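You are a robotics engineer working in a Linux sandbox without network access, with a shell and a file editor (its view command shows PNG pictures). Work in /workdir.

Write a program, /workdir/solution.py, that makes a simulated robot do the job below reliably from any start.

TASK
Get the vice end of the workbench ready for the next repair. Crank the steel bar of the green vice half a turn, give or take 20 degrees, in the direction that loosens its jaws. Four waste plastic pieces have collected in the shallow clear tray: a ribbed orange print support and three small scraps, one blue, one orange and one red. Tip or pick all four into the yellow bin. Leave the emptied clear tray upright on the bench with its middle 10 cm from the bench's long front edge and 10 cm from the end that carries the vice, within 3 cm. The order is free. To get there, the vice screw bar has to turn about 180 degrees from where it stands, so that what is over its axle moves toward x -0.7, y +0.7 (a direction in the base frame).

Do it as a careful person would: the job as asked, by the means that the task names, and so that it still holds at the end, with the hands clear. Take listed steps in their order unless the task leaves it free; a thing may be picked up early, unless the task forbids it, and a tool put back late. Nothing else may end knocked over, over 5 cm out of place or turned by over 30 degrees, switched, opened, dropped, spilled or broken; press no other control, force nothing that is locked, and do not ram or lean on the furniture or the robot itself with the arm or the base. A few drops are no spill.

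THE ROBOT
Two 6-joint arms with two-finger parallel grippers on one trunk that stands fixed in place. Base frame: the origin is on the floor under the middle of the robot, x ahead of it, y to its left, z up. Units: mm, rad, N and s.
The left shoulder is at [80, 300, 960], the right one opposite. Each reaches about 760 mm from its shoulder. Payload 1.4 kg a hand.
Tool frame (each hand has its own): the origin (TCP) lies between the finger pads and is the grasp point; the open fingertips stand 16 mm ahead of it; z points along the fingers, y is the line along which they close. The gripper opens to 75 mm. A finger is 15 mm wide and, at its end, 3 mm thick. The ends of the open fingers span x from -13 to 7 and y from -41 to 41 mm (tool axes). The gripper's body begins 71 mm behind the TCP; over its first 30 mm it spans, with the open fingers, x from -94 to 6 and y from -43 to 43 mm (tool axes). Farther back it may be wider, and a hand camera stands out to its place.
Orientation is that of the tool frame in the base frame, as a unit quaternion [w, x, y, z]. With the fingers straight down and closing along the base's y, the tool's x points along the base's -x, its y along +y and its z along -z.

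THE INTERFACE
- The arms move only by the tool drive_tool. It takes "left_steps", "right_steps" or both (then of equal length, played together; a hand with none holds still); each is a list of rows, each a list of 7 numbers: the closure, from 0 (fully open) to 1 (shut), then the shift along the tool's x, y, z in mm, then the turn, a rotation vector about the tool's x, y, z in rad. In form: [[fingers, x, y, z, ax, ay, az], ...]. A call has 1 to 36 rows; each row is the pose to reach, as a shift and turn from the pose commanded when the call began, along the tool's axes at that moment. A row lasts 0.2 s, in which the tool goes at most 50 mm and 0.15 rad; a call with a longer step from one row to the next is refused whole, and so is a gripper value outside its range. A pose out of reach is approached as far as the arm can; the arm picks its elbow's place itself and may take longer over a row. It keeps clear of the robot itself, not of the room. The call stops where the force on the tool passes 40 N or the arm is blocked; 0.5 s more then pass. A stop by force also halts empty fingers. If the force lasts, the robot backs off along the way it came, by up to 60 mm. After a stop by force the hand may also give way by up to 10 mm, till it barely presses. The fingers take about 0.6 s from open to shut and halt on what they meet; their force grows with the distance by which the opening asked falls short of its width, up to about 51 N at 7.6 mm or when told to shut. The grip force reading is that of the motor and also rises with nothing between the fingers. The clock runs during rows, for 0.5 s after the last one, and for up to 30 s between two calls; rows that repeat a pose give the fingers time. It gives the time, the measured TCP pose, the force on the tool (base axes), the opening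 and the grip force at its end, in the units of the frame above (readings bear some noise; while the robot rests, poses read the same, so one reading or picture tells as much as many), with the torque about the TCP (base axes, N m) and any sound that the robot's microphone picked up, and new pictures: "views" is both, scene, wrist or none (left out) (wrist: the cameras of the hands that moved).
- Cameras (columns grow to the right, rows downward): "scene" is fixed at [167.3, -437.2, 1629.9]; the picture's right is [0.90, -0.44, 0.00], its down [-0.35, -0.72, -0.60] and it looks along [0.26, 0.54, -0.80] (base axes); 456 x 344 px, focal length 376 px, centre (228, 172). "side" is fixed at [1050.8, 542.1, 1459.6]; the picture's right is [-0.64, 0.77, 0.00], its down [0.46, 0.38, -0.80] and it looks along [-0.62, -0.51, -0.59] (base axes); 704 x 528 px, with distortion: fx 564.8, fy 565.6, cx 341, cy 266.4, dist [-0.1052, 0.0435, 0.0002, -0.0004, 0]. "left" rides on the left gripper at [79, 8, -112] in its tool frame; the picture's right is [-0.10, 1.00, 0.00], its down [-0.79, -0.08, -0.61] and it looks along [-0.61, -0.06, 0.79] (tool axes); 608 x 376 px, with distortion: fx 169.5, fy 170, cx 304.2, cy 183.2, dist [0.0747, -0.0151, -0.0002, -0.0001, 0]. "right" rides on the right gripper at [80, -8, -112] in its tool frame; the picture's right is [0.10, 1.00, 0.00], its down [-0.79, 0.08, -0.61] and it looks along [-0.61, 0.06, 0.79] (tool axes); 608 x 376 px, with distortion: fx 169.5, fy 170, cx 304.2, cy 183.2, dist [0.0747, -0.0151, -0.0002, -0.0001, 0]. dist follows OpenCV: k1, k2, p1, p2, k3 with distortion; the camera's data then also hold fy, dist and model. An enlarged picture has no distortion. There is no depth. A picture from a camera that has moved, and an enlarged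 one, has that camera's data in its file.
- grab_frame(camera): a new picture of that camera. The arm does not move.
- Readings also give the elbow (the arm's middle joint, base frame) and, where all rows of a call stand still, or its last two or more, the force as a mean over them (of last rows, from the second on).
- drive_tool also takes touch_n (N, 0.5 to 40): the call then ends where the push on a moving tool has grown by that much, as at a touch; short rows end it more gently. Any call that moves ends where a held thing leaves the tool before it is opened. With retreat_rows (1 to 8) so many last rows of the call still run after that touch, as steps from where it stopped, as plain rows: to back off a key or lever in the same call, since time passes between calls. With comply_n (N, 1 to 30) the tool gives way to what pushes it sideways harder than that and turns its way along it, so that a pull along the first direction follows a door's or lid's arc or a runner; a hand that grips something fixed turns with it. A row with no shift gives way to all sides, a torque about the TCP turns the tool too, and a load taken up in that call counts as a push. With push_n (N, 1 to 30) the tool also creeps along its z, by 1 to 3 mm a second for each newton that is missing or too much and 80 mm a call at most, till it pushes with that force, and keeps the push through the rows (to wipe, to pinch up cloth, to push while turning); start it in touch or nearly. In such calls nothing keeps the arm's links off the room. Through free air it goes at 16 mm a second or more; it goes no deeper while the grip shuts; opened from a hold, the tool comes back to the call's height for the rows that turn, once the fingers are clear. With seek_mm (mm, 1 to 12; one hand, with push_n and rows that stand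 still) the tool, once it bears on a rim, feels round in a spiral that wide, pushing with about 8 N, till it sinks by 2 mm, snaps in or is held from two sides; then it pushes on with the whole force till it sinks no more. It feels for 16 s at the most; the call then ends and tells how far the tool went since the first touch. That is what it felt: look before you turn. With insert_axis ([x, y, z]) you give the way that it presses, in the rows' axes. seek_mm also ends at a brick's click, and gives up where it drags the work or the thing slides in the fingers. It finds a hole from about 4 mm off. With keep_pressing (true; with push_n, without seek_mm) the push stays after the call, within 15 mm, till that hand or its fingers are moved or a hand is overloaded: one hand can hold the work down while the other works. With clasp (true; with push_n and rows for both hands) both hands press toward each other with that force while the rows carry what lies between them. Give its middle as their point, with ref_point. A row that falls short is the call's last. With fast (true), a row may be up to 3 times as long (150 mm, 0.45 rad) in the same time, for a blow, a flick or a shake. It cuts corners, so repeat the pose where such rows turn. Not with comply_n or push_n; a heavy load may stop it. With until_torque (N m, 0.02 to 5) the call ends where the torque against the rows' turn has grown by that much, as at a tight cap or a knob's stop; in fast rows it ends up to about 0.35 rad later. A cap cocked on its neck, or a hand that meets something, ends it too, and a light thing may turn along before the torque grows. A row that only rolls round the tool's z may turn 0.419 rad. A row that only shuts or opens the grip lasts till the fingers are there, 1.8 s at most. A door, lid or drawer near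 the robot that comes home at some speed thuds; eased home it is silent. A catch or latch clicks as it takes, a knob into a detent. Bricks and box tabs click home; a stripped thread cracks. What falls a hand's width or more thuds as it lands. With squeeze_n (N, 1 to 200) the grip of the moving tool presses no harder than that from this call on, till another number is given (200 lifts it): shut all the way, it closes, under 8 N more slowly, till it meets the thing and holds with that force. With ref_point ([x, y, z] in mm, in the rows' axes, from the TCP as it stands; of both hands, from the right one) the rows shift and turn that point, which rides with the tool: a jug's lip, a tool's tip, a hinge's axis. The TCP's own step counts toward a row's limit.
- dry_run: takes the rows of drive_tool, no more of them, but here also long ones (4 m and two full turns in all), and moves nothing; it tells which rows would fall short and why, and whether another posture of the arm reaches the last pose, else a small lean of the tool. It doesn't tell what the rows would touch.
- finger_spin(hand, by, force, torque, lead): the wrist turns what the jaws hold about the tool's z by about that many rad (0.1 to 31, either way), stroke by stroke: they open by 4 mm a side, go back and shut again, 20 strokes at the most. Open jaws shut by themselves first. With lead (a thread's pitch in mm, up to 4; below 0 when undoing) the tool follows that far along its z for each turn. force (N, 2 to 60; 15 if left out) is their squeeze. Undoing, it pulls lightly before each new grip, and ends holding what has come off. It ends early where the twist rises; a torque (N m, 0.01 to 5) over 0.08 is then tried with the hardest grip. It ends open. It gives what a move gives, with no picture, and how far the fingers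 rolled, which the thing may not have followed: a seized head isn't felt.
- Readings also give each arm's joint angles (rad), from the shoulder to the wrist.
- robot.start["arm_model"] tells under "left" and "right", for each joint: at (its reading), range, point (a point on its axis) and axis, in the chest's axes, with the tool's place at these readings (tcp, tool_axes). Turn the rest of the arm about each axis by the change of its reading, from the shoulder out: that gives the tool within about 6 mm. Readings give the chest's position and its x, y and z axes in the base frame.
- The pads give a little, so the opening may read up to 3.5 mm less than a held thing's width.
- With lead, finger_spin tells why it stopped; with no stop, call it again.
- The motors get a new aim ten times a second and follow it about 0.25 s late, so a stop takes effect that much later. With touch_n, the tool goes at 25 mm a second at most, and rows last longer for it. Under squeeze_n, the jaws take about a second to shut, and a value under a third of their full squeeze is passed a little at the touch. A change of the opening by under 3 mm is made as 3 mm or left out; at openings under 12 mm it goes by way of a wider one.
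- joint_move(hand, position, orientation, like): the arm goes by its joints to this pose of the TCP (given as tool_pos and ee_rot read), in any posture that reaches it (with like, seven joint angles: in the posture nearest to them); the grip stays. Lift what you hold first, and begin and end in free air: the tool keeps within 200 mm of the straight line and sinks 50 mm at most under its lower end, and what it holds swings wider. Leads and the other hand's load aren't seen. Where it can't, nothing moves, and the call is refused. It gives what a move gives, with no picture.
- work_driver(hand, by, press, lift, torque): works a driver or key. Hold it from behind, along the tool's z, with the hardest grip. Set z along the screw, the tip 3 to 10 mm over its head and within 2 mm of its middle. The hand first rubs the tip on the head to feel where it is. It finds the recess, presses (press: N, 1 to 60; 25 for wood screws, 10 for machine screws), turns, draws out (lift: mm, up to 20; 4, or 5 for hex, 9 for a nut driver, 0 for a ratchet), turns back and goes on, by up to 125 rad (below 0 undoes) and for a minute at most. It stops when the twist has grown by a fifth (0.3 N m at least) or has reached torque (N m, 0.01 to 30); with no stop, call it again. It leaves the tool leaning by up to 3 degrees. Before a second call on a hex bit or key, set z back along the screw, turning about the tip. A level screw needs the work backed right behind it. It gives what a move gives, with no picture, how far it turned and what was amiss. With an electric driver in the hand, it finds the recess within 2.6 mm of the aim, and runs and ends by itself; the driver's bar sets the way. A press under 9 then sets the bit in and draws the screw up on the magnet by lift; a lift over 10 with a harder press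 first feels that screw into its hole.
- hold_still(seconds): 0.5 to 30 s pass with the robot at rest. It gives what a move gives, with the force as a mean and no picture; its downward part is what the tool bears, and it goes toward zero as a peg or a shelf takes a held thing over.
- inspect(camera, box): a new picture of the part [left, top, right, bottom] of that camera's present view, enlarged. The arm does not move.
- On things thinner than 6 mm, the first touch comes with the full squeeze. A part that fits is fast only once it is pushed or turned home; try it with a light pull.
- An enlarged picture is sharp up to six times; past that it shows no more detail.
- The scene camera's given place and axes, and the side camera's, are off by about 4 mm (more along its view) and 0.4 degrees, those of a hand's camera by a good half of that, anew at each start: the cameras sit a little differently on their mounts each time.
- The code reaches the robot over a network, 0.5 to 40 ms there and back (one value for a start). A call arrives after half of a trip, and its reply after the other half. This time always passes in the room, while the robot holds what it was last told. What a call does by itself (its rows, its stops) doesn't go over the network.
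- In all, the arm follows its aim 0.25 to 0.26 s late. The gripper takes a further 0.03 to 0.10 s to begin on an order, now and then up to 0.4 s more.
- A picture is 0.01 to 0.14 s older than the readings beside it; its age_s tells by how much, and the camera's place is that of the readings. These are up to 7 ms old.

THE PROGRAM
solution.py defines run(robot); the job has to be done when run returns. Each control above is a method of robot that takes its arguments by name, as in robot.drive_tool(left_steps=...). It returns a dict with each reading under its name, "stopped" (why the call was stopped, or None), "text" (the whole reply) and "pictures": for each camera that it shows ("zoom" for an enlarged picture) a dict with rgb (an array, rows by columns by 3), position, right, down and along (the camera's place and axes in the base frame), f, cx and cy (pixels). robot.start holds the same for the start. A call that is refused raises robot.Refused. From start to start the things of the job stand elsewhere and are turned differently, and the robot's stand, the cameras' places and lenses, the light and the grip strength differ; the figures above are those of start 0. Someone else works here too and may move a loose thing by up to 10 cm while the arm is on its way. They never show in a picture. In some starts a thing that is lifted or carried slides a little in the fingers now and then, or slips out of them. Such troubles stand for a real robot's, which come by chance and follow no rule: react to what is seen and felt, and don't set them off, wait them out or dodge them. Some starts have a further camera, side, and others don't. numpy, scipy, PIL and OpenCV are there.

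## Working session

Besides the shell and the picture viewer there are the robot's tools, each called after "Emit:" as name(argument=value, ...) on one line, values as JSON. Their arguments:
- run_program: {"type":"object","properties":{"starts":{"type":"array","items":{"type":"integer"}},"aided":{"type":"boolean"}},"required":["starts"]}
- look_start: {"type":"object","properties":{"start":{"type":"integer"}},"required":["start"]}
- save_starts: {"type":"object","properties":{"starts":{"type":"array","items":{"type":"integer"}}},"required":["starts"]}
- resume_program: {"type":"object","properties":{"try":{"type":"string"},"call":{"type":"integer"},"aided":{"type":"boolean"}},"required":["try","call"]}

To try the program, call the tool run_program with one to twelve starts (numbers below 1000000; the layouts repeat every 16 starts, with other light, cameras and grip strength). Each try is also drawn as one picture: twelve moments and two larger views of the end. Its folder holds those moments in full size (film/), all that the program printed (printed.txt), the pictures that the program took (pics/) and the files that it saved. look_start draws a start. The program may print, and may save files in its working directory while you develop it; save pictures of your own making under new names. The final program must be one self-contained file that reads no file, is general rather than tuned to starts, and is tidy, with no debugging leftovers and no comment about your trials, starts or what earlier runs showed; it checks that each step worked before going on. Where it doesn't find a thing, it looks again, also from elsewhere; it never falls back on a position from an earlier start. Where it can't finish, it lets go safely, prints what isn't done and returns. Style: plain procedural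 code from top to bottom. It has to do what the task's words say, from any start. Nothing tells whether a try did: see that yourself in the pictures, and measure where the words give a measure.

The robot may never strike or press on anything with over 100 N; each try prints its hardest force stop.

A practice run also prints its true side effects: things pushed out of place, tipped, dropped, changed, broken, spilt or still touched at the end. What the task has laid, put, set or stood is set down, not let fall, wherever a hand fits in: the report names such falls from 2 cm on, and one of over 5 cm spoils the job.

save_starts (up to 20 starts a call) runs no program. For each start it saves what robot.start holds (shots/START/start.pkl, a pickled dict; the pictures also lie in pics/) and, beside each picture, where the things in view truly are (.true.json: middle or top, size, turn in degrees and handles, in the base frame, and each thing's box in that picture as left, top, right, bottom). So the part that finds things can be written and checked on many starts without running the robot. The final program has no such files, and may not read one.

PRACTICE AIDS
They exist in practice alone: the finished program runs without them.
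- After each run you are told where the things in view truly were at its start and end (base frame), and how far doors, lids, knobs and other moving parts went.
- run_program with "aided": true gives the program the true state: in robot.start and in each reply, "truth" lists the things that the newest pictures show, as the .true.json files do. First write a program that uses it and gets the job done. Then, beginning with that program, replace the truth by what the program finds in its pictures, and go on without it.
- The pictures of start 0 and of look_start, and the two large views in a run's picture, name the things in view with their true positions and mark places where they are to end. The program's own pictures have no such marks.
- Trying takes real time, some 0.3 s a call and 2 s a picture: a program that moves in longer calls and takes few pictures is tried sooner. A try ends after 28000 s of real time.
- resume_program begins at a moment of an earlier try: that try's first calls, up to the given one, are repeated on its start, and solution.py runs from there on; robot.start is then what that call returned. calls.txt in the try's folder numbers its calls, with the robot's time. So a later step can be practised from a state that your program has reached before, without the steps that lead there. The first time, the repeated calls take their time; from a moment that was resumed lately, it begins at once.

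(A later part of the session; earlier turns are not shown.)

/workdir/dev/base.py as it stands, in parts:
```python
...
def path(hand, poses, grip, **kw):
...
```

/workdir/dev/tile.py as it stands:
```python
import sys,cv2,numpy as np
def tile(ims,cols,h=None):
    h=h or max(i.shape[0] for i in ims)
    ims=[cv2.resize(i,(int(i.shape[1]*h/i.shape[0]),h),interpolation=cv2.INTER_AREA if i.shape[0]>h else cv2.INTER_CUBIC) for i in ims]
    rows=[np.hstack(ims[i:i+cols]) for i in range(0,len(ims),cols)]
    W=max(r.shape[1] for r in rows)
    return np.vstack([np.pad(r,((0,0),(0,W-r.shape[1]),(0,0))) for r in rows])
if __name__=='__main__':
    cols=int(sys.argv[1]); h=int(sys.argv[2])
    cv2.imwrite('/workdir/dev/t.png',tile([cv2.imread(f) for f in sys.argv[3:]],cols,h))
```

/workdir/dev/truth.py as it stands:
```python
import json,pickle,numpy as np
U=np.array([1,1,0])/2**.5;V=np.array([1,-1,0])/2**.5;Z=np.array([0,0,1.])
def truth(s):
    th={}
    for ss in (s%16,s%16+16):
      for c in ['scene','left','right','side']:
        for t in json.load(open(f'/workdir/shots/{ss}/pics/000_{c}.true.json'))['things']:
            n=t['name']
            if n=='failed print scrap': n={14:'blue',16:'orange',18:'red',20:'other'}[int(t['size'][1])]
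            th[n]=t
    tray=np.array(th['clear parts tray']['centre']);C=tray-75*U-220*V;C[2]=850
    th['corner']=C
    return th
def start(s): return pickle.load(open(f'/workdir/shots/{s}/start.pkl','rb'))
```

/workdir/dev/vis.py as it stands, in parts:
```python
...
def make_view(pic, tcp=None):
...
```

Emit:
run_program(starts=[33,34,35,36,39,40,41,42,44,46], aided=true)

```text
start 33: the program ran to its end; ended at 28 s after 25 calls; force stops 0; side effects: none; picture: runs/006_start33/film.png
truly, at the start (base frame, mm): vice screw bar middle [491.0, -159.0, 896.0], turned to -0.0 degrees (shut 0.0, open 200.0); failed print scrap middle [486.0, 76.0, 860.0], turned 135.0 degrees; parts bin middle [561.0, 343.0, 912.0], turned -75.0 degrees; failed print scrap middle [443.0, 118.0, 860.0], turned 135.0 degrees; snapped print support middle [414.0, 88.0, 862.0], turned 135.0 degrees; failed print scrap middle [455.0, 45.0, 860.0], turned 135.0 degrees; clear parts tray middle [449.0, 81.0, 862.0], turned 135.0 degrees; workbench top [948.0, 481.0, 850.0], turned 135.0 degrees; bench light switch middle [352.0, 270.0, 780.0], turned to 12.0 degrees (shut -12.0, open 12.0); vice jaw middle [544.0, -106.0, 920.0], slid to -0.0 (shut 0.0, open 80.0); failed print scrap middle [747.0, -276.0, 860.0], turned -150.0 degrees; scrap tray middle [771.0, -276.0, 870.0], turned 135.0 degrees; printed gear middle [672.0, 212.0, 854.0], turned 135.0 degrees; felt applicator middle [658.0, 120.0, 872.0], turned 145.0 degrees; spray bottle middle [785.0, -148.0, 985.0], turned -135.0 degrees; small bolt middle [752.0, 299.0, 854.0], turned -25.0 degrees
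truly, at the end (base frame, mm): vice screw bar middle [491.0, -159.0, 896.0], turned to -0.0 degrees (shut 0.0, open 200.0); failed print scrap middle [486.0, 76.0, 860.0], turned 135.0 degrees; parts bin middle [561.0, 343.0, 912.0], turned -75.0 degrees; failed print scrap middle [443.0, 118.0, 860.0], turned 135.0 degrees; snapped print support middle [414.0, 88.0, 862.0], turned 135.0 degrees; failed print scrap middle [455.0, 45.0, 860.0], turned 135.0 degrees; clear parts tray middle [449.0, 81.0, 862.0], turned 135.0 degrees; workbench top [948.0, 481.0, 850.0], turned 135.0 degrees; vice jaw middle [544.0, -106.0, 920.0], slid to -0.0 (shut 0.0, open 80.0); failed print scrap middle [747.0, -276.0, 860.0], turned -150.0 degrees; felt applicator middle [658.0, 120.0, 872.0], turned 145.0 degrees; spray bottle middle [785.0, -148.0, 985.0], turned -135.0 degrees; scrap tray middle [771.0, -276.0, 870.0], turned 135.0 degrees; bed glue tin middle [739.0, 60.0, 860.0], turned 135.0 degrees; spray bottle trigger middle [811.0, -123.0, 1075.0], turned to -0.0 degrees (shut 0.0, open 20.0); printed gear middle [672.0, 212.0, 854.0], turned 135.0 degrees
truly, parts that move: vice screw bar turns from 0 (shut) to 200 (open) degrees: -0 at the start, -0 to -0 on the way, -0 at the end; bench light switch turns from -12 (shut) to 12 (open) degrees: 12 at the start, 12 to 12 on the way, 12 at the end; vice jaw slides from 0 (shut) to 80 (open) mm: -0 at the start, -0 to -0 on the way, -0 at the end; spray bottle trigger turns from 0 (shut) to 20 (open) degrees: -0 at the start, -0 to -0 on the way, -0 at the end

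start 34: the program ran to its end; ended at 30 s after 25 calls; force stops 0; side effects: none; picture: runs/006_start34/film.png
truly, at the start (base frame, mm): vice screw bar middle [527.0, -265.0, 896.0], turned to -0.0 degrees (shut 0.0, open 200.0); failed print scrap middle [521.0, -30.0, 860.0], turned 135.0 degrees; parts bin middle [629.0, 272.0, 912.0], turned 34.0 degrees; failed print scrap middle [479.0, 12.0, 860.0], turned 135.0 degrees; snapped print support middle [449.0, -18.0, 862.0], turned 135.0 degrees; failed print scrap middle [490.0, -62.0, 860.0], turned 135.0 degrees; clear parts tray middle [484.0, -25.0, 862.0], turned 135.0 degrees; bench light switch middle [388.0, 164.0, 780.0], turned to 12.0 degrees (shut -12.0, open 12.0); vice jaw middle [580.0, -212.0, 920.0], slid to -0.0 (shut 0.0, open 80.0); printed gear middle [707.0, 106.0, 854.0], turned 135.0 degrees; failed print scrap middle [782.0, -382.0, 860.0], turned -150.0 degrees; small bolt middle [788.0, 193.0, 854.0], turned -25.0 degrees; felt applicator middle [693.0, 14.0, 872.0], turned 145.0 degrees; scrap tray middle [806.0, -382.0, 870.0], turned 135.0 degrees; spray bottle middle [820.0, -255.0, 985.0], turned -135.0 degrees
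truly, at the end (base frame, mm): vice screw bar middle [527.0, -265.0, 896.0], turned to -0.0 degrees (shut 0.0, open 200.0); failed print scrap middle [521.0, -30.0, 860.0], turned 135.0 degrees; parts bin middle [629.0, 272.0, 912.0], turned 34.0 degrees; failed print scrap middle [479.0, 12.0, 860.0], turned 135.0 degrees; snapped print support middle [449.0, -18.0, 862.0], turned 135.0 degrees; failed print scrap middle [490.0, -62.0, 860.0], turned 135.0 degrees; clear parts tray middle [484.0, -25.0, 862.0], turned 135.0 degrees; workbench top [983.0, 375.0, 850.0], turned 135.0 degrees; vice jaw middle [580.0, -212.0, 920.0], slid to -0.0 (shut 0.0, open 80.0); failed print scrap middle [782.0, -382.0, 860.0], turned -150.0 degrees; felt applicator middle [693.0, 14.0, 872.0], turned 145.0 degrees; spray bottle middle [820.0, -255.0, 985.0], turned -135.0 degrees; scrap tray middle [806.0, -382.0, 870.0], turned 135.0 degrees; bed glue tin middle [774.0, -46.0, 860.0], turned 135.0 degrees; spray bottle trigger middle [846.0, -229.0, 1075.0], turned to -0.0 degrees (shut 0.0, open 20.0); printed gear middle [707.0, 106.0, 854.0], turned 135.0 degrees
truly, parts that move: vice screw bar turns from 0 (shut) to 200 (open) degrees: -0 at the start, -0 to -0 on the way, -0 at the end; bench light switch turns from -12 (shut) to 12 (open) degrees: 12 at the start, 12 to 12 on the way, 12 at the end; vice jaw slides from 0 (shut) to 80 (open) mm: -0 at the start, -0 to -0 on the way, -0 at the end; spray bottle trigger turns from 0 (shut) to 20 (open) degrees: -0 at the start, -0 to -0 on the way, -0 at the end

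start 35: the program ran to its end; ended at 28 s after 25 calls; force stops 0; side effects: none; picture: runs/006_start35/film.png
truly, at the start (base frame, mm): vice screw bar middle [527.0, -195.0, 896.0], turned to -0.0 degrees (shut 0.0, open 200.0); failed print scrap middle [521.0, 40.0, 860.0], turned 135.0 degrees; parts bin middle [588.0, 327.0, 912.0], turned 147.0 degrees; failed print scrap middle [479.0, 83.0, 860.0], turned 135.0 degrees; snapped print support middle [449.0, 53.0, 862.0], turned 135.0 degrees; failed print scrap middle [490.0, 9.0, 860.0], turned 135.0 degrees; clear parts tray middle [484.0, 46.0, 862.0], turned 135.0 degrees; workbench top [983.0, 445.0, 850.0], turned 135.0 degrees; bench light switch middle [388.0, 235.0, 780.0], turned to 12.0 degrees (shut -12.0, open 12.0); vice jaw middle [580.0, -142.0, 920.0], slid to -0.0 (shut 0.0, open 80.0); failed print scrap middle [782.0, -311.0, 860.0], turned -150.0 degrees; scrap tray middle [806.0, -311.0, 870.0], turned 135.0 degrees; printed gear middle [707.0, 177.0, 854.0], turned 135.0 degrees; spray bottle middle [820.0, -184.0, 985.0], turned -135.0 degrees; felt applicator middle [693.0, 85.0, 872.0], turned 145.0 degrees
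truly, at the end (base frame, mm): vice screw bar middle [527.0, -195.0, 896.0], turned to -0.0 degrees (shut 0.0, open 200.0); failed print scrap middle [521.0, 40.0, 860.0], turned 135.0 degrees; parts bin middle [588.0, 327.0, 912.0], turned 147.0 degrees; failed print scrap middle [479.0, 83.0, 860.0], turned 135.0 degrees; snapped print support middle [449.0, 53.0, 862.0], turned 135.0 degrees; failed print scrap middle [490.0, 9.0, 860.0], turned 135.0 degrees; clear parts tray middle [484.0, 46.0, 862.0], turned 135.0 degrees; workbench top [983.0, 445.0, 850.0], turned 135.0 degrees; vice jaw middle [580.0, -142.0, 920.0], slid to -0.0 (shut 0.0, open 80.0); failed print scrap middle [782.0, -311.0, 860.0], turned -150.0 degrees; felt applicator middle [693.0, 85.0, 872.0], turned 145.0 degrees; spray bottle middle [820.0, -184.0, 985.0], turned -135.0 degrees; scrap tray middle [806.0, -311.0, 870.0], turned 135.0 degrees; bed glue tin middle [774.0, 25.0, 860.0], turned 135.0 degrees; spray bottle trigger middle [846.0, -158.0, 1075.0], turned to -0.0 degrees (shut 0.0, open 20.0); printed gear middle [707.0, 177.0, 854.0], turned 135.0 degrees
truly, parts that move: vice screw bar turns from 0 (shut) to 200 (open) degrees: -0 at the start, -0 to -0 on the way, -0 at the end; bench light switch turns from -12 (shut) to 12 (open) degrees: 12 at the start, 12 to 12 on the way, 12 at the end; vice jaw slides from 0 (shut) to 80 (open) mm: -0 at the start, -0 to -0 on the way, -0 at the end; spray bottle trigger turns from 0 (shut) to 20 (open) degrees: -0 at the start, -0 to -0 on the way, -0 at the end

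start 36: the program ran to its end; ended at 28 s after 25 calls; force stops 0; side effects: none; picture: runs/006_start36/film.png
truly, at the start (base frame, mm): vice screw bar middle [491.0, -159.0, 896.0], turned to -0.0 degrees (shut 0.0, open 200.0); failed print scrap middle [486.0, 76.0, 860.0], turned 135.0 degrees; parts bin middle [556.0, 362.0, 912.0], turned 141.0 degrees; failed print scrap middle [443.0, 118.0, 860.0], turned 135.0 degrees; snapped print support middle [414.0, 88.0, 862.0], turned 135.0 degrees; failed print scrap middle [455.0, 45.0, 860.0], turned 135.0 degrees; clear parts tray middle [449.0, 81.0, 862.0], turned 135.0 degrees; bench light switch middle [352.0, 270.0, 780.0], turned to 12.0 degrees (shut -12.0, open 12.0); vice jaw middle [544.0, -106.0, 920.0], slid to -0.0 (shut 0.0, open 80.0); scrap tray middle [771.0, -276.0, 870.0], turned 135.0 degrees; printed gear middle [672.0, 212.0, 854.0], turned 135.0 degrees; felt applicator middle [658.0, 120.0, 872.0], turned 145.0 degrees; spray bottle middle [785.0, -148.0, 985.0], turned -135.0 degrees; small bolt middle [752.0, 299.0, 854.0], turned -25.0 degrees
truly, at the end (base frame, mm): vice screw bar middle [491.0, -159.0, 896.0], turned to -0.0 degrees (shut 0.0, open 200.0); failed print scrap middle [486.0, 76.0, 860.0], turned 135.0 degrees; parts bin middle [556.0, 362.0, 912.0], turned 141.0 degrees; failed print scrap middle [443.0, 118.0, 860.0], turned 135.0 degrees; snapped print support middle [414.0, 88.0, 862.0], turned 135.0 degrees; failed print scrap middle [455.0, 45.0, 860.0], turned 135.0 degrees; clear parts tray middle [449.0, 81.0, 862.0], turned 135.0 degrees; vice jaw middle [544.0, -106.0, 920.0], slid to -0.0 (shut 0.0, open 80.0);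 felt applicator middle [658.0, 120.0, 872.0], turned 145.0 degrees; spray bottle middle [785.0, -148.0, 985.0], turned -135.0 degrees; scrap tray middle [771.0, -276.0, 870.0], turned 135.0 degrees; bed glue tin middle [739.0, 60.0, 860.0], turned 135.0 degrees; spray bottle trigger middle [811.0, -123.0, 1075.0], turned to -0.0 degrees (shut 0.0, open 20.0); printed gear middle [672.0, 212.0, 854.0], turned 135.0 degrees
truly, parts that move: vice screw bar turns from 0 (shut) to 200 (open) degrees: -0 at the start, -0 to -0 on the way, -0 at the end; bench light switch turns from -12 (shut) to 12 (open) degrees: 12 at the start, 12 to 12 on the way, 12 at the end; vice jaw slides from 0 (shut) to 80 (open) mm: -0 at the start, -0 to -0 on the way, -0 at the end; spray bottle trigger turns from 0 (shut) to 20 (open) degrees: -0 at the start, -0 to -0 on the way, -0 at the end

start 39: the program ran to its end; ended at 28 s after 25 calls; force stops 0; side effects: none; picture: runs/006_start39/film.png
truly, at the start (base frame, mm): vice screw bar middle [527.0, -265.0, 896.0], turned to -0.0 degrees (shut 0.0, open 200.0); failed print scrap middle [521.0, -30.0, 860.0], turned 135.0 degrees; parts bin middle [549.0, 196.0, 912.0], turned -95.0 degrees; failed print scrap middle [479.0, 12.0, 860.0], turned 135.0 degrees; snapped print support middle [449.0, -18.0, 862.0], turned 135.0 degrees; failed print scrap middle [490.0, -62.0, 860.0], turned 135.0 degrees; clear parts tray middle [484.0, -25.0, 862.0], turned 135.0 degrees; workbench top [983.0, 375.0, 850.0], turned 135.0 degrees; bench light switch middle [388.0, 164.0, 780.0], turned to 12.0 degrees (shut -12.0, open 12.0); vice jaw middle [580.0, -212.0, 920.0], slid to -0.0 (shut 0.0, open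 80.0); failed print scrap middle [782.0, -382.0, 860.0], turned -150.0 degrees; scrap tray middle [806.0, -382.0, 870.0], turned 135.0 degrees; spray bottle middle [820.0, -255.0, 985.0], turned -135.0 degrees; felt applicator middle [693.0, 14.0, 872.0], turned 145.0 degrees; printed gear middle [707.0, 106.0, 854.0], turned 135.0 degrees
truly, at the end (base frame, mm): vice screw bar middle [527.0, -265.0, 896.0], turned to -0.0 degrees (shut 0.0, open 200.0); failed print scrap middle [521.0, -30.0, 860.0], turned 135.0 degrees; parts bin middle [549.0, 196.0, 912.0], turned -95.0 degrees; failed print scrap middle [479.0, 12.0, 860.0], turned 135.0 degrees; snapped print support middle [449.0, -18.0, 862.0], turned 135.0 degrees; failed print scrap middle [490.0, -62.0, 860.0], turned 135.0 degrees; clear parts tray middle [484.0, -25.0, 862.0], turned 135.0 degrees; workbench top [983.0, 375.0, 850.0], turned 135.0 degrees; vice jaw middle [580.0, -212.0, 920.0], slid to -0.0 (shut 0.0, open 80.0); failed print scrap middle [782.0, -382.0, 860.0], turned -150.0 degrees; felt applicator middle [693.0, 14.0, 872.0], turned 145.0 degrees; spray bottle middle [820.0, -255.0, 985.0], turned -135.0 degrees; scrap tray middle [806.0, -382.0, 870.0], turned 135.0 degrees; bed glue tin middle [774.0, -46.0, 860.0], turned 135.0 degrees; spray bottle trigger middle [846.0, -229.0, 1075.0], turned to -0.0 degrees (shut 0.0, open 20.0); printed gear middle [707.0, 106.0, 854.0], turned 135.0 degrees
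truly, parts that move: vice screw bar turns from 0 (shut) to 200 (open) degrees: -0 at the start, -0 to -0 on the way, -0 at the end; bench light switch turns from -12 (shut) to 12 (open) degrees: 12 at the start, 12 to 12 on the way, 12 at the end; vice jaw slides from 0 (shut) to 80 (open) mm: -0 at the start, -0 to -0 on the way, -0 at the end; spray bottle trigger turns from 0 (shut) to 20 (open) degrees: -0 at the start, -0 to -0 on the way, -0 at the end

start 40: the program ran to its end; ended at 28 s after 25 calls; force stops 0; side effects: none; picture: runs/006_start40/film.png
truly, at the start (base frame, mm): vice screw bar middle [527.0, -124.0, 896.0], turned to -0.0 degrees (shut 0.0, open 200.0); failed print scrap middle [521.0, 111.0, 860.0], turned 135.0 degrees; parts bin middle [585.0, 388.0, 912.0], turned 171.0 degrees; failed print scrap middle [479.0, 153.0, 860.0], turned 135.0 degrees; snapped print support middle [449.0, 124.0, 862.0], turned 135.0 degrees; failed print scrap middle [490.0, 80.0, 860.0], turned 135.0 degrees; clear parts tray middle [484.0, 117.0, 862.0], turned 135.0 degrees; workbench top [983.0, 516.0, 850.0], turned 135.0 degrees; bench light switch middle [388.0, 305.0, 780.0], turned to 12.0 degrees (shut -12.0, open 12.0); vice jaw middle [580.0, -71.0, 920.0], slid to -0.0 (shut 0.0, open 80.0); failed print scrap middle [782.0, -240.0, 860.0], turned -150.0 degrees; printed gear middle [707.0, 247.0, 854.0], turned 135.0 degrees; scrap tray middle [806.0, -240.0, 870.0], turned 135.0 degrees; felt applicator middle [693.0, 156.0, 872.0], turned 145.0 degrees
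truly, at the end (base frame, mm): vice screw bar middle [527.0, -124.0, 896.0], turned to -0.0 degrees (shut 0.0, open 200.0); failed print scrap middle [521.0, 111.0, 860.0], turned 135.0 degrees; parts bin middle [585.0, 388.0, 912.0], turned 171.0 degrees; failed print scrap middle [479.0, 153.0, 860.0], turned 135.0 degrees; snapped print support middle [449.0, 124.0, 862.0], turned 135.0 degrees; failed print scrap middle [490.0, 80.0, 860.0], turned 135.0 degrees; clear parts tray middle [484.0, 117.0, 862.0], turned 135.0 degrees; workbench top [983.0, 516.0, 850.0], turned 135.0 degrees; vice jaw middle [580.0, -71.0, 920.0], slid to -0.0 (shut 0.0, open 80.0); failed print scrap middle [782.0, -240.0, 860.0], turned -150.0 degrees; felt applicator middle [693.0, 156.0, 872.0], turned 145.0 degrees; spray bottle middle [820.0, -113.0, 985.0], turned -135.0 degrees; scrap tray middle [806.0, -240.0, 870.0], turned 135.0 degrees; bed glue tin middle [774.0, 95.0, 860.0], turned 135.0 degrees; spray bottle trigger middle [846.0, -87.0, 1075.0], turned to -0.0 degrees (shut 0.0, open 20.0); printed gear middle [707.0, 247.0, 854.0], turned 135.0 degrees
truly, parts that move: vice screw bar turns from 0 (shut) to 200 (open) degrees: -0 at the start, -0 to -0 on the way, -0 at the end; bench light switch turns from -12 (shut) to 12 (open) degrees: 12 at the start, 12 to 12 on the way, 12 at the end; vice jaw slides from 0 (shut) to 80 (open) mm: -0 at the start, -0 to -0 on the way, -0 at the end; spray bottle trigger turns from 0 (shut) to 20 (open) degrees: -0 at the start, -0 to -0 on the way, -0 at the end

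start 41: the program ran to its end; ended at 28 s after 25 calls; force stops 0; side effects: none; picture: runs/006_start41/film.png
truly, at the start (base frame, mm): vice screw bar middle [527.0, -124.0, 896.0], turned to -0.0 degrees (shut 0.0, open 200.0); failed print scrap middle [521.0, 111.0, 860.0], turned 135.0 degrees; parts bin middle [542.0, 346.0, 912.0], turned -155.0 degrees; failed print scrap middle [479.0, 153.0, 860.0], turned 135.0 degrees; snapped print support middle [449.0, 124.0, 862.0], turned 135.0 degrees; failed print scrap middle [490.0, 80.0, 860.0], turned 135.0 degrees; clear parts tray middle [484.0, 117.0, 862.0], turned 135.0 degrees; bench light switch middle [388.0, 305.0, 780.0], turned to 12.0 degrees (shut -12.0, open 12.0); vice jaw middle [580.0, -71.0, 920.0], slid to -0.0 (shut 0.0, open 80.0); failed print scrap middle [782.0, -240.0, 860.0], turned -150.0 degrees; printed gear middle [707.0, 247.0, 854.0], turned 135.0 degrees; felt applicator middle [693.0, 156.0, 872.0], turned 145.0 degrees; scrap tray middle [806.0, -240.0, 870.0], turned 135.0 degrees
truly, at the end (base frame, mm): vice screw bar middle [527.0, -124.0, 896.0], turned to -0.0 degrees (shut 0.0, open 200.0); failed print scrap middle [521.0, 111.0, 860.0], turned 135.0 degrees; parts bin middle [542.0, 346.0, 912.0], turned -155.0 degrees; failed print scrap middle [479.0, 153.0, 860.0], turned 135.0 degrees; snapped print support middle [449.0, 124.0, 862.0], turned 135.0 degrees; failed print scrap middle [490.0, 80.0, 860.0], turned 135.0 degrees; clear parts tray middle [484.0, 117.0, 862.0], turned 135.0 degrees; workbench top [983.0, 516.0, 850.0], turned 135.0 degrees; vice jaw middle [580.0, -71.0, 920.0], slid to -0.0 (shut 0.0, open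 80.0); failed print scrap middle [782.0, -240.0, 860.0], turned -150.0 degrees; felt applicator middle [693.0, 156.0, 872.0], turned 145.0 degrees; spray bottle middle [820.0, -113.0, 985.0], turned -135.0 degrees; scrap tray middle [806.0, -240.0, 870.0], turned 135.0 degrees; bed glue tin middle [774.0, 95.0, 860.0], turned 135.0 degrees; spray bottle trigger middle [846.0, -87.0, 1075.0], turned to -0.0 degrees (shut 0.0, open 20.0); printed gear middle [707.0, 247.0, 854.0], turned 135.0 degrees
truly, parts that move: vice screw bar turns from 0 (shut) to 200 (open) degrees: -0 at the start, -0 to -0 on the way, -0 at the end; bench light switch turns from -12 (shut) to 12 (open) degrees: 12 at the start, 12 to 12 on the way, 12 at the end; vice jaw slides from 0 (shut) to 80 (open) mm: -0 at the start, -0 to -0 on the way, -0 at the end; spray bottle trigger turns from 0 (shut) to 20 (open) degrees: -0 at the start, -0 to -0 on the way, -0 at the end

start 42: the program ran to its end; ended at 29 s after 25 calls; force stops 0; side effects: none; picture: runs/006_start42/film.png
truly, at the start (base frame, mm): vice screw bar middle [527.0, -195.0, 896.0], turned to -0.0 degrees (shut 0.0, open 200.0); failed print scrap middle [521.0, 40.0, 860.0], turned 135.0 degrees; parts bin middle [617.0, 346.0, 912.0], turned 60.0 degrees; failed print scrap middle [479.0, 83.0, 860.0], turned 135.0 degrees; snapped print support middle [449.0, 53.0, 862.0], turned 135.0 degrees; failed print scrap middle [490.0, 9.0, 860.0], turned 135.0 degrees; clear parts tray middle [484.0, 46.0, 862.0], turned 135.0 degrees; workbench top [983.0, 445.0, 850.0], turned 135.0 degrees; bench light switch middle [388.0, 235.0, 780.0], turned to 12.0 degrees (shut -12.0, open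 12.0); vice jaw middle [580.0, -142.0, 920.0], slid to -0.0 (shut 0.0, open 80.0); scrap tray middle [806.0, -311.0, 870.0], turned 135.0 degrees; printed gear middle [707.0, 177.0, 854.0], turned 135.0 degrees; spray bottle middle [820.0, -184.0, 985.0], turned -135.0 degrees; felt applicator middle [693.0, 85.0, 872.0], turned 145.0 degrees
truly, at the end (base frame, mm): vice screw bar middle [527.0, -195.0, 896.0], turned to -0.0 degrees (shut 0.0, open 200.0); failed print scrap middle [521.0, 40.0, 860.0], turned 135.0 degrees; parts bin middle [617.0, 346.0, 912.0], turned 60.0 degrees; failed print scrap middle [479.0, 83.0, 860.0], turned 135.0 degrees; snapped print support middle [449.0, 53.0, 862.0], turned 135.0 degrees; failed print scrap middle [490.0, 9.0, 860.0], turned 135.0 degrees; clear parts tray middle [484.0, 46.0, 862.0], turned 135.0 degrees; workbench top [983.0, 445.0, 850.0], turned 135.0 degrees; vice jaw middle [580.0, -142.0, 920.0], slid to -0.0 (shut 0.0, open 80.0); felt applicator middle [693.0, 85.0, 872.0], turned 145.0 degrees; spray bottle middle [820.0, -184.0, 985.0], turned -135.0 degrees; scrap tray middle [806.0, -311.0, 870.0], turned 135.0 degrees; bed glue tin middle [774.0, 25.0, 860.0], turned 135.0 degrees; spray bottle trigger middle [846.0, -158.0, 1075.0], turned to -0.0 degrees (shut 0.0, open 20.0); printed gear middle [707.0, 177.0, 854.0], turned 135.0 degrees
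truly, parts that move: vice screw bar turns from 0 (shut) to 200 (open) degrees: -0 at the start, -0 to -0 on the way, -0 at the end; bench light switch turns from -12 (shut) to 12 (open) degrees: 12 at the start, 12 to 12 on the way, 12 at the end; vice jaw slides from 0 (shut) to 80 (open) mm: -0 at the start, -0 to -0 on the way, -0 at the end; spray bottle trigger turns from 0 (shut) to 20 (open) degrees: -0 at the start, -0 to -0 on the way, -0 at the end

start 44: the program ran to its end; ended at 28 s after 25 calls; force stops 0; side effects: none; picture: runs/006_start44/film.png
truly, at the start (base frame, mm): vice screw bar middle [527.0, -124.0, 896.0], turned to -0.0 degrees (shut 0.0, open 200.0); failed print scrap middle [521.0, 111.0, 860.0], turned 135.0 degrees; parts bin middle [563.0, 363.0, 912.0], turned -93.0 degrees; failed print scrap middle [479.0, 153.0, 860.0], turned 135.0 degrees; snapped print support middle [449.0, 124.0, 862.0], turned 135.0 degrees; failed print scrap middle [490.0, 80.0, 860.0], turned 135.0 degrees; clear parts tray middle [484.0, 117.0, 862.0], turned 135.0 degrees; workbench top [983.0, 516.0, 850.0], turned 135.0 degrees; bench light switch middle [388.0, 305.0, 780.0], turned to 12.0 degrees (shut -12.0, open 12.0); vice jaw middle [580.0, -71.0, 920.0], slid to -0.0 (shut 0.0, open 80.0); failed print scrap middle [782.0, -240.0, 860.0], turned -150.0 degrees; printed gear middle [707.0, 247.0, 854.0], turned 135.0 degrees; felt applicator middle [693.0, 156.0, 872.0], turned 145.0 degrees; scrap tray middle [806.0, -240.0, 870.0], turned 135.0 degrees
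truly, at the end (base frame, mm): vice screw bar middle [527.0, -124.0, 896.0], turned to -0.0 degrees (shut 0.0, open 200.0); failed print scrap middle [521.0, 111.0, 860.0], turned 135.0 degrees; parts bin middle [563.0, 363.0, 912.0], turned -93.0 degrees; failed print scrap middle [479.0, 153.0, 860.0], turned 135.0 degrees; snapped print support middle [449.0, 124.0, 862.0], turned 135.0 degrees; failed print scrap middle [490.0, 80.0, 860.0], turned 135.0 degrees; clear parts tray middle [484.0, 117.0, 862.0], turned 135.0 degrees; workbench top [983.0, 516.0, 850.0], turned 135.0 degrees; vice jaw middle [580.0, -71.0, 920.0], slid to -0.0 (shut 0.0, open 80.0); failed print scrap middle [782.0, -240.0, 860.0], turned -150.0 degrees; felt applicator middle [693.0, 156.0, 872.0], turned 145.0 degrees; spray bottle middle [820.0, -113.0, 985.0], turned -135.0 degrees; scrap tray middle [806.0, -240.0, 870.0], turned 135.0 degrees; bed glue tin middle [774.0, 95.0, 860.0], turned 135.0 degrees; spray bottle trigger middle [846.0, -87.0, 1075.0], turned to -0.0 degrees (shut 0.0, open 20.0); printed gear middle [707.0, 247.0, 854.0], turned 135.0 degrees
truly, parts that move: vice screw bar turns from 0 (shut) to 200 (open) degrees: -0 at the start, -0 to -0 on the way, -0 at the end; bench light switch turns from -12 (shut) to 12 (open) degrees: 12 at the start, 12 to 12 on the way, 12 at the end; vice jaw slides from 0 (shut) to 80 (open) mm: -0 at the start, -0 to -0 on the way, -0 at the end; spray bottle trigger turns from 0 (shut) to 20 (open) degrees: -0 at the start, -0 to -0 on the way, -0 at the end

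start 46: the program ran to its end; ended at 28 s after 25 calls; force stops 0; side effects: none; picture: runs/006_start46/film.png
truly, at the start (base frame, mm): vice screw bar middle [562.0, -159.0, 896.0], turned to -0.0 degrees (shut 0.0, open 200.0); failed print scrap middle [556.0, 76.0, 860.0], turned 135.0 degrees; parts bin middle [576.0, 296.0, 912.0], turned -126.0 degrees; failed print scrap middle [514.0, 118.0, 860.0], turned 135.0 degrees; snapped print support middle [484.0, 88.0, 862.0], turned 135.0 degrees; failed print scrap middle [525.0, 45.0, 860.0], turned 135.0 degrees; clear parts tray middle [520.0, 81.0, 862.0], turned 135.0 degrees; bench light switch middle [423.0, 270.0, 780.0], turned to 12.0 degrees (shut -12.0, open 12.0); vice jaw middle [615.0, -106.0, 920.0], slid to -0.0 (shut 0.0, open 80.0); failed print scrap middle [817.0, -276.0, 860.0], turned -150.0 degrees; printed gear middle [742.0, 212.0, 854.0], turned 135.0 degrees; scrap tray middle [841.0, -276.0, 870.0], turned 135.0 degrees
truly, at the end (base frame, mm): vice screw bar middle [562.0, -159.0, 896.0], turned to -0.0 degrees (shut 0.0, open 200.0); failed print scrap middle [556.0, 76.0, 860.0], turned 135.0 degrees; parts bin middle [576.0, 296.0, 912.0], turned -126.0 degrees; failed print scrap middle [514.0, 118.0, 860.0], turned 135.0 degrees; snapped print support middle [484.0, 88.0, 862.0], turned 135.0 degrees; failed print scrap middle [525.0, 45.0, 860.0], turned 135.0 degrees; clear parts tray middle [520.0, 81.0, 862.0], turned 135.0 degrees; workbench top [1018.0, 481.0, 850.0], turned 135.0 degrees; vice jaw middle [615.0, -106.0, 920.0], slid to -0.0 (shut 0.0, open 80.0); failed print scrap middle [817.0, -276.0, 860.0], turned -150.0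 degrees; felt applicator middle [728.0, 120.0, 872.0], turned 145.0 degrees; spray bottle middle [856.0, -148.0, 985.0], turned -135.0 degrees; scrap tray middle [841.0, -276.0, 870.0], turned 135.0 degrees; bed glue tin middle [810.0, 60.0, 860.0], turned 135.0 degrees; spray bottle trigger middle [882.0, -123.0, 1075.0], turned to -0.0 degrees (shut 0.0, open 20.0); printed gear middle [742.0, 212.0, 854.0], turned 135.0 degrees
truly, parts that move: vice screw bar turns from 0 (shut) to 200 (open) degrees: -0 at the start, -0 to -0 on the way, -0 at the end; bench light switch turns from -12 (shut) to 12 (open) degrees: 12 at the start, 12 to 12 on the way, 12 at the end; vice jaw slides from 0 (shut) to 80 (open) mm: -0 at the start, -0 to -0 on the way, -0 at the end; spray bottle trigger turns from 0 (shut) to 20 (open) degrees: -0 at the start, -0 to -0 on the way, -0 at the end
```

```bash
cd /workdir; cat > dev/showtag.py <<'E'
import sys,pickle,cv2,glob
sys.path.insert(0,'/workdir/dev')
from tile import tile
idx=int(sys.argv[2])
ims=[pickle.load(open(r+'/log.pkl','rb'))[0][idx]['pic']['rgb'][...,::-1] for r in sorted(glob.glob(sys.argv[1]))]
cv2.imwrite('/workdir/dev/t.png',tile(ims[:int(sys.argv[5])],int(sys.argv[3]),int(sys.argv[4])))
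E
python3 dev/showtag.py 'runs/006_*' 2 3 300 9; cp dev/t.png dev/t1.png; python3 dev/showtag.py 'runs/006_*' 4 3 300 9; grep -h "reach\|stopped" runs/006*/notes.txt | cut -c1-200 | head
```

```text
(no output)
```

View /workdir/dev/t1.png

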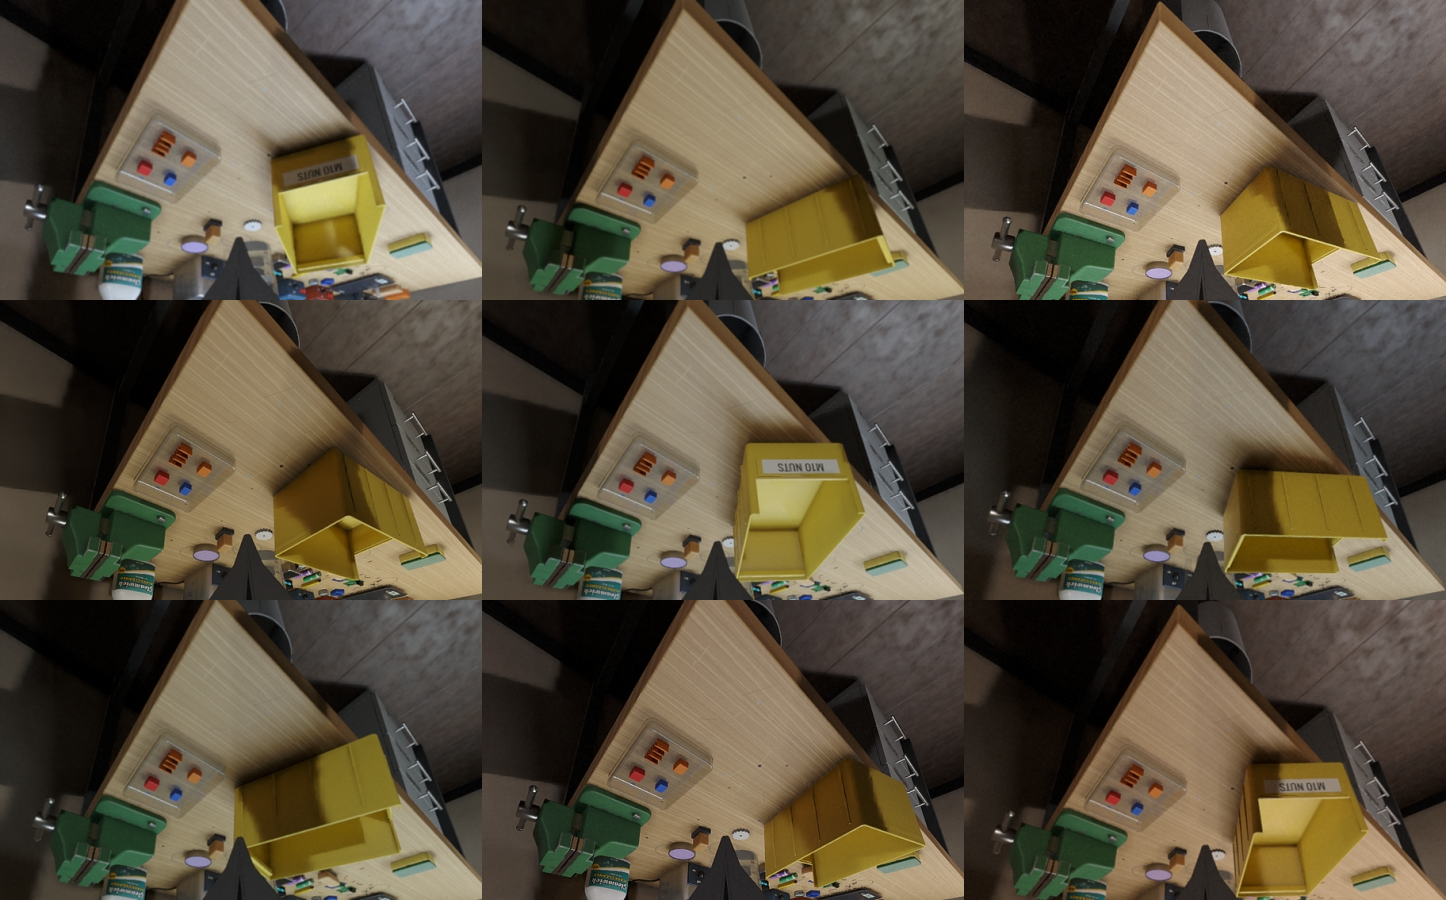

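View /workdir/dev/t.png

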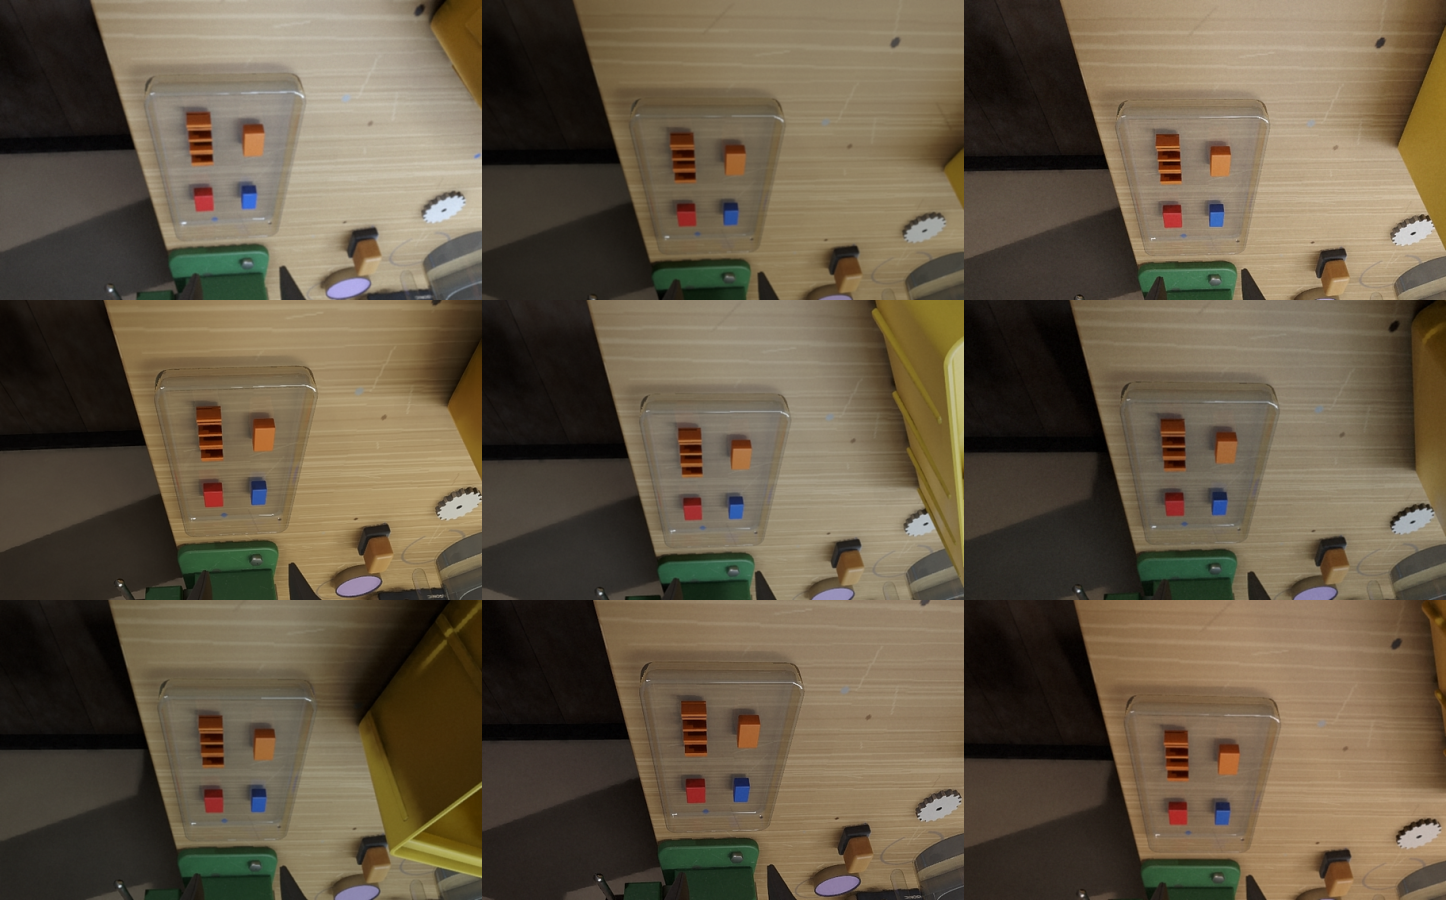

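```bash
cd /workdir; cat >> dev/vis.py <<'E'

def ramp(value, low, high):
    return np.clip((value - low) / (high - low), 0.0, 1.0)

def add_colours(view):
    red, green, blue = view['rgb'].transpose(2, 0, 1)
    grey = (red + green + blue) / 3
    warm, sunny = (red - green) / (grey + 12), (green - blue) / (grey + 12)
    wood = (grey > 70) & (warm > 0.03) & (warm < 0.3) & (sunny > 0.08) & (sunny < 0.42) & (sunny < 0.17 + 1.6 * warm)
    wood &= grey >= np.percentile(grey[wood], 50) if wood.any() else False
    warm0, sunny0 = (np.median(warm[wood]), np.median(sunny[wood])) if wood.sum() > 500 else (0.14, 0.23)
    warm, sunny = warm - warm0, sunny - sunny0
    view['wood'] = (warm0, sunny0)
    view['grey'] = grey
    view['bin'] = np.minimum(ramp(sunny - 1.1 * warm, 0.08, 0.24), ramp(warm, -0.24, -0.16))
    view['vice'] = np.minimum(ramp(-warm, 0.2, 0.34), ramp(sunny, -0.26, -0.16))
    view['orange'] = np.minimum(ramp(warm, 0.15, 0.35), ramp(sunny + sunny0 - 0.2 * warm, -0.03, 0.07)) * ramp(warm - 0.5 * sunny, 0.05, 0.2)
    view['red'] = np.minimum(ramp(warm, 0.25, 0.55), ramp(sunny + sunny0 - 0.2 * warm, 0.07, -0.03))
    view['blue'] = ramp(-sunny - warm, 0.6, 1.0)
    view['clear'] = -4 * (sunny + warm) - np.log(grey + 12)
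    return view
E
cat > dev/feat.py <<'E'
import sys,glob;sys.path.insert(0,'dev')
from truth import *
from vis import *
from tile import tile
ims=[]
runs=sorted(glob.glob('runs/006*'))
for n,(r,i) in enumerate([(0,2),(1,2),(3,2),(6,2),(8,2),(9,0),(2,0),(4,0),(4,4),(6,4),(8,4),(0,5),(3,5),(1,6),(5,7),(7,8)]):
    L,T=pickle.load(open(runs[r]+'/log.pkl','rb'))
    v=add_colours(make_view(L[i]['pic']));im=np.repeat(v['grey'][...,None],3,2)*.4
    for k,c in(('bin',(0,255,255)),('vice',(0,200,0)),('orange',(0,128,255)),('red',(255,0,255)),('blue',(255,100,0))):
        im=im+v[k][...,None]*(np.array(c)-im)
    ims.append(im.astype(np.uint8));print(np.round(v['wood'],2),end='')
cv2.imwrite('dev/t.png',tile(ims,4,270))
E
python3 dev/feat.py
```

```text
[0.05 0.1 ][0.11 0.2 ][0.14 0.24][0.06 0.17][0.19 0.21][0.1 0.2][0.06 0.16][0.1  0.15][0.08 0.16][0.09 0.21][0.2  0.22][0.06 0.12][0.14 0.25][0.17 0.26][0.05 0.14][0.13 0.17]
```

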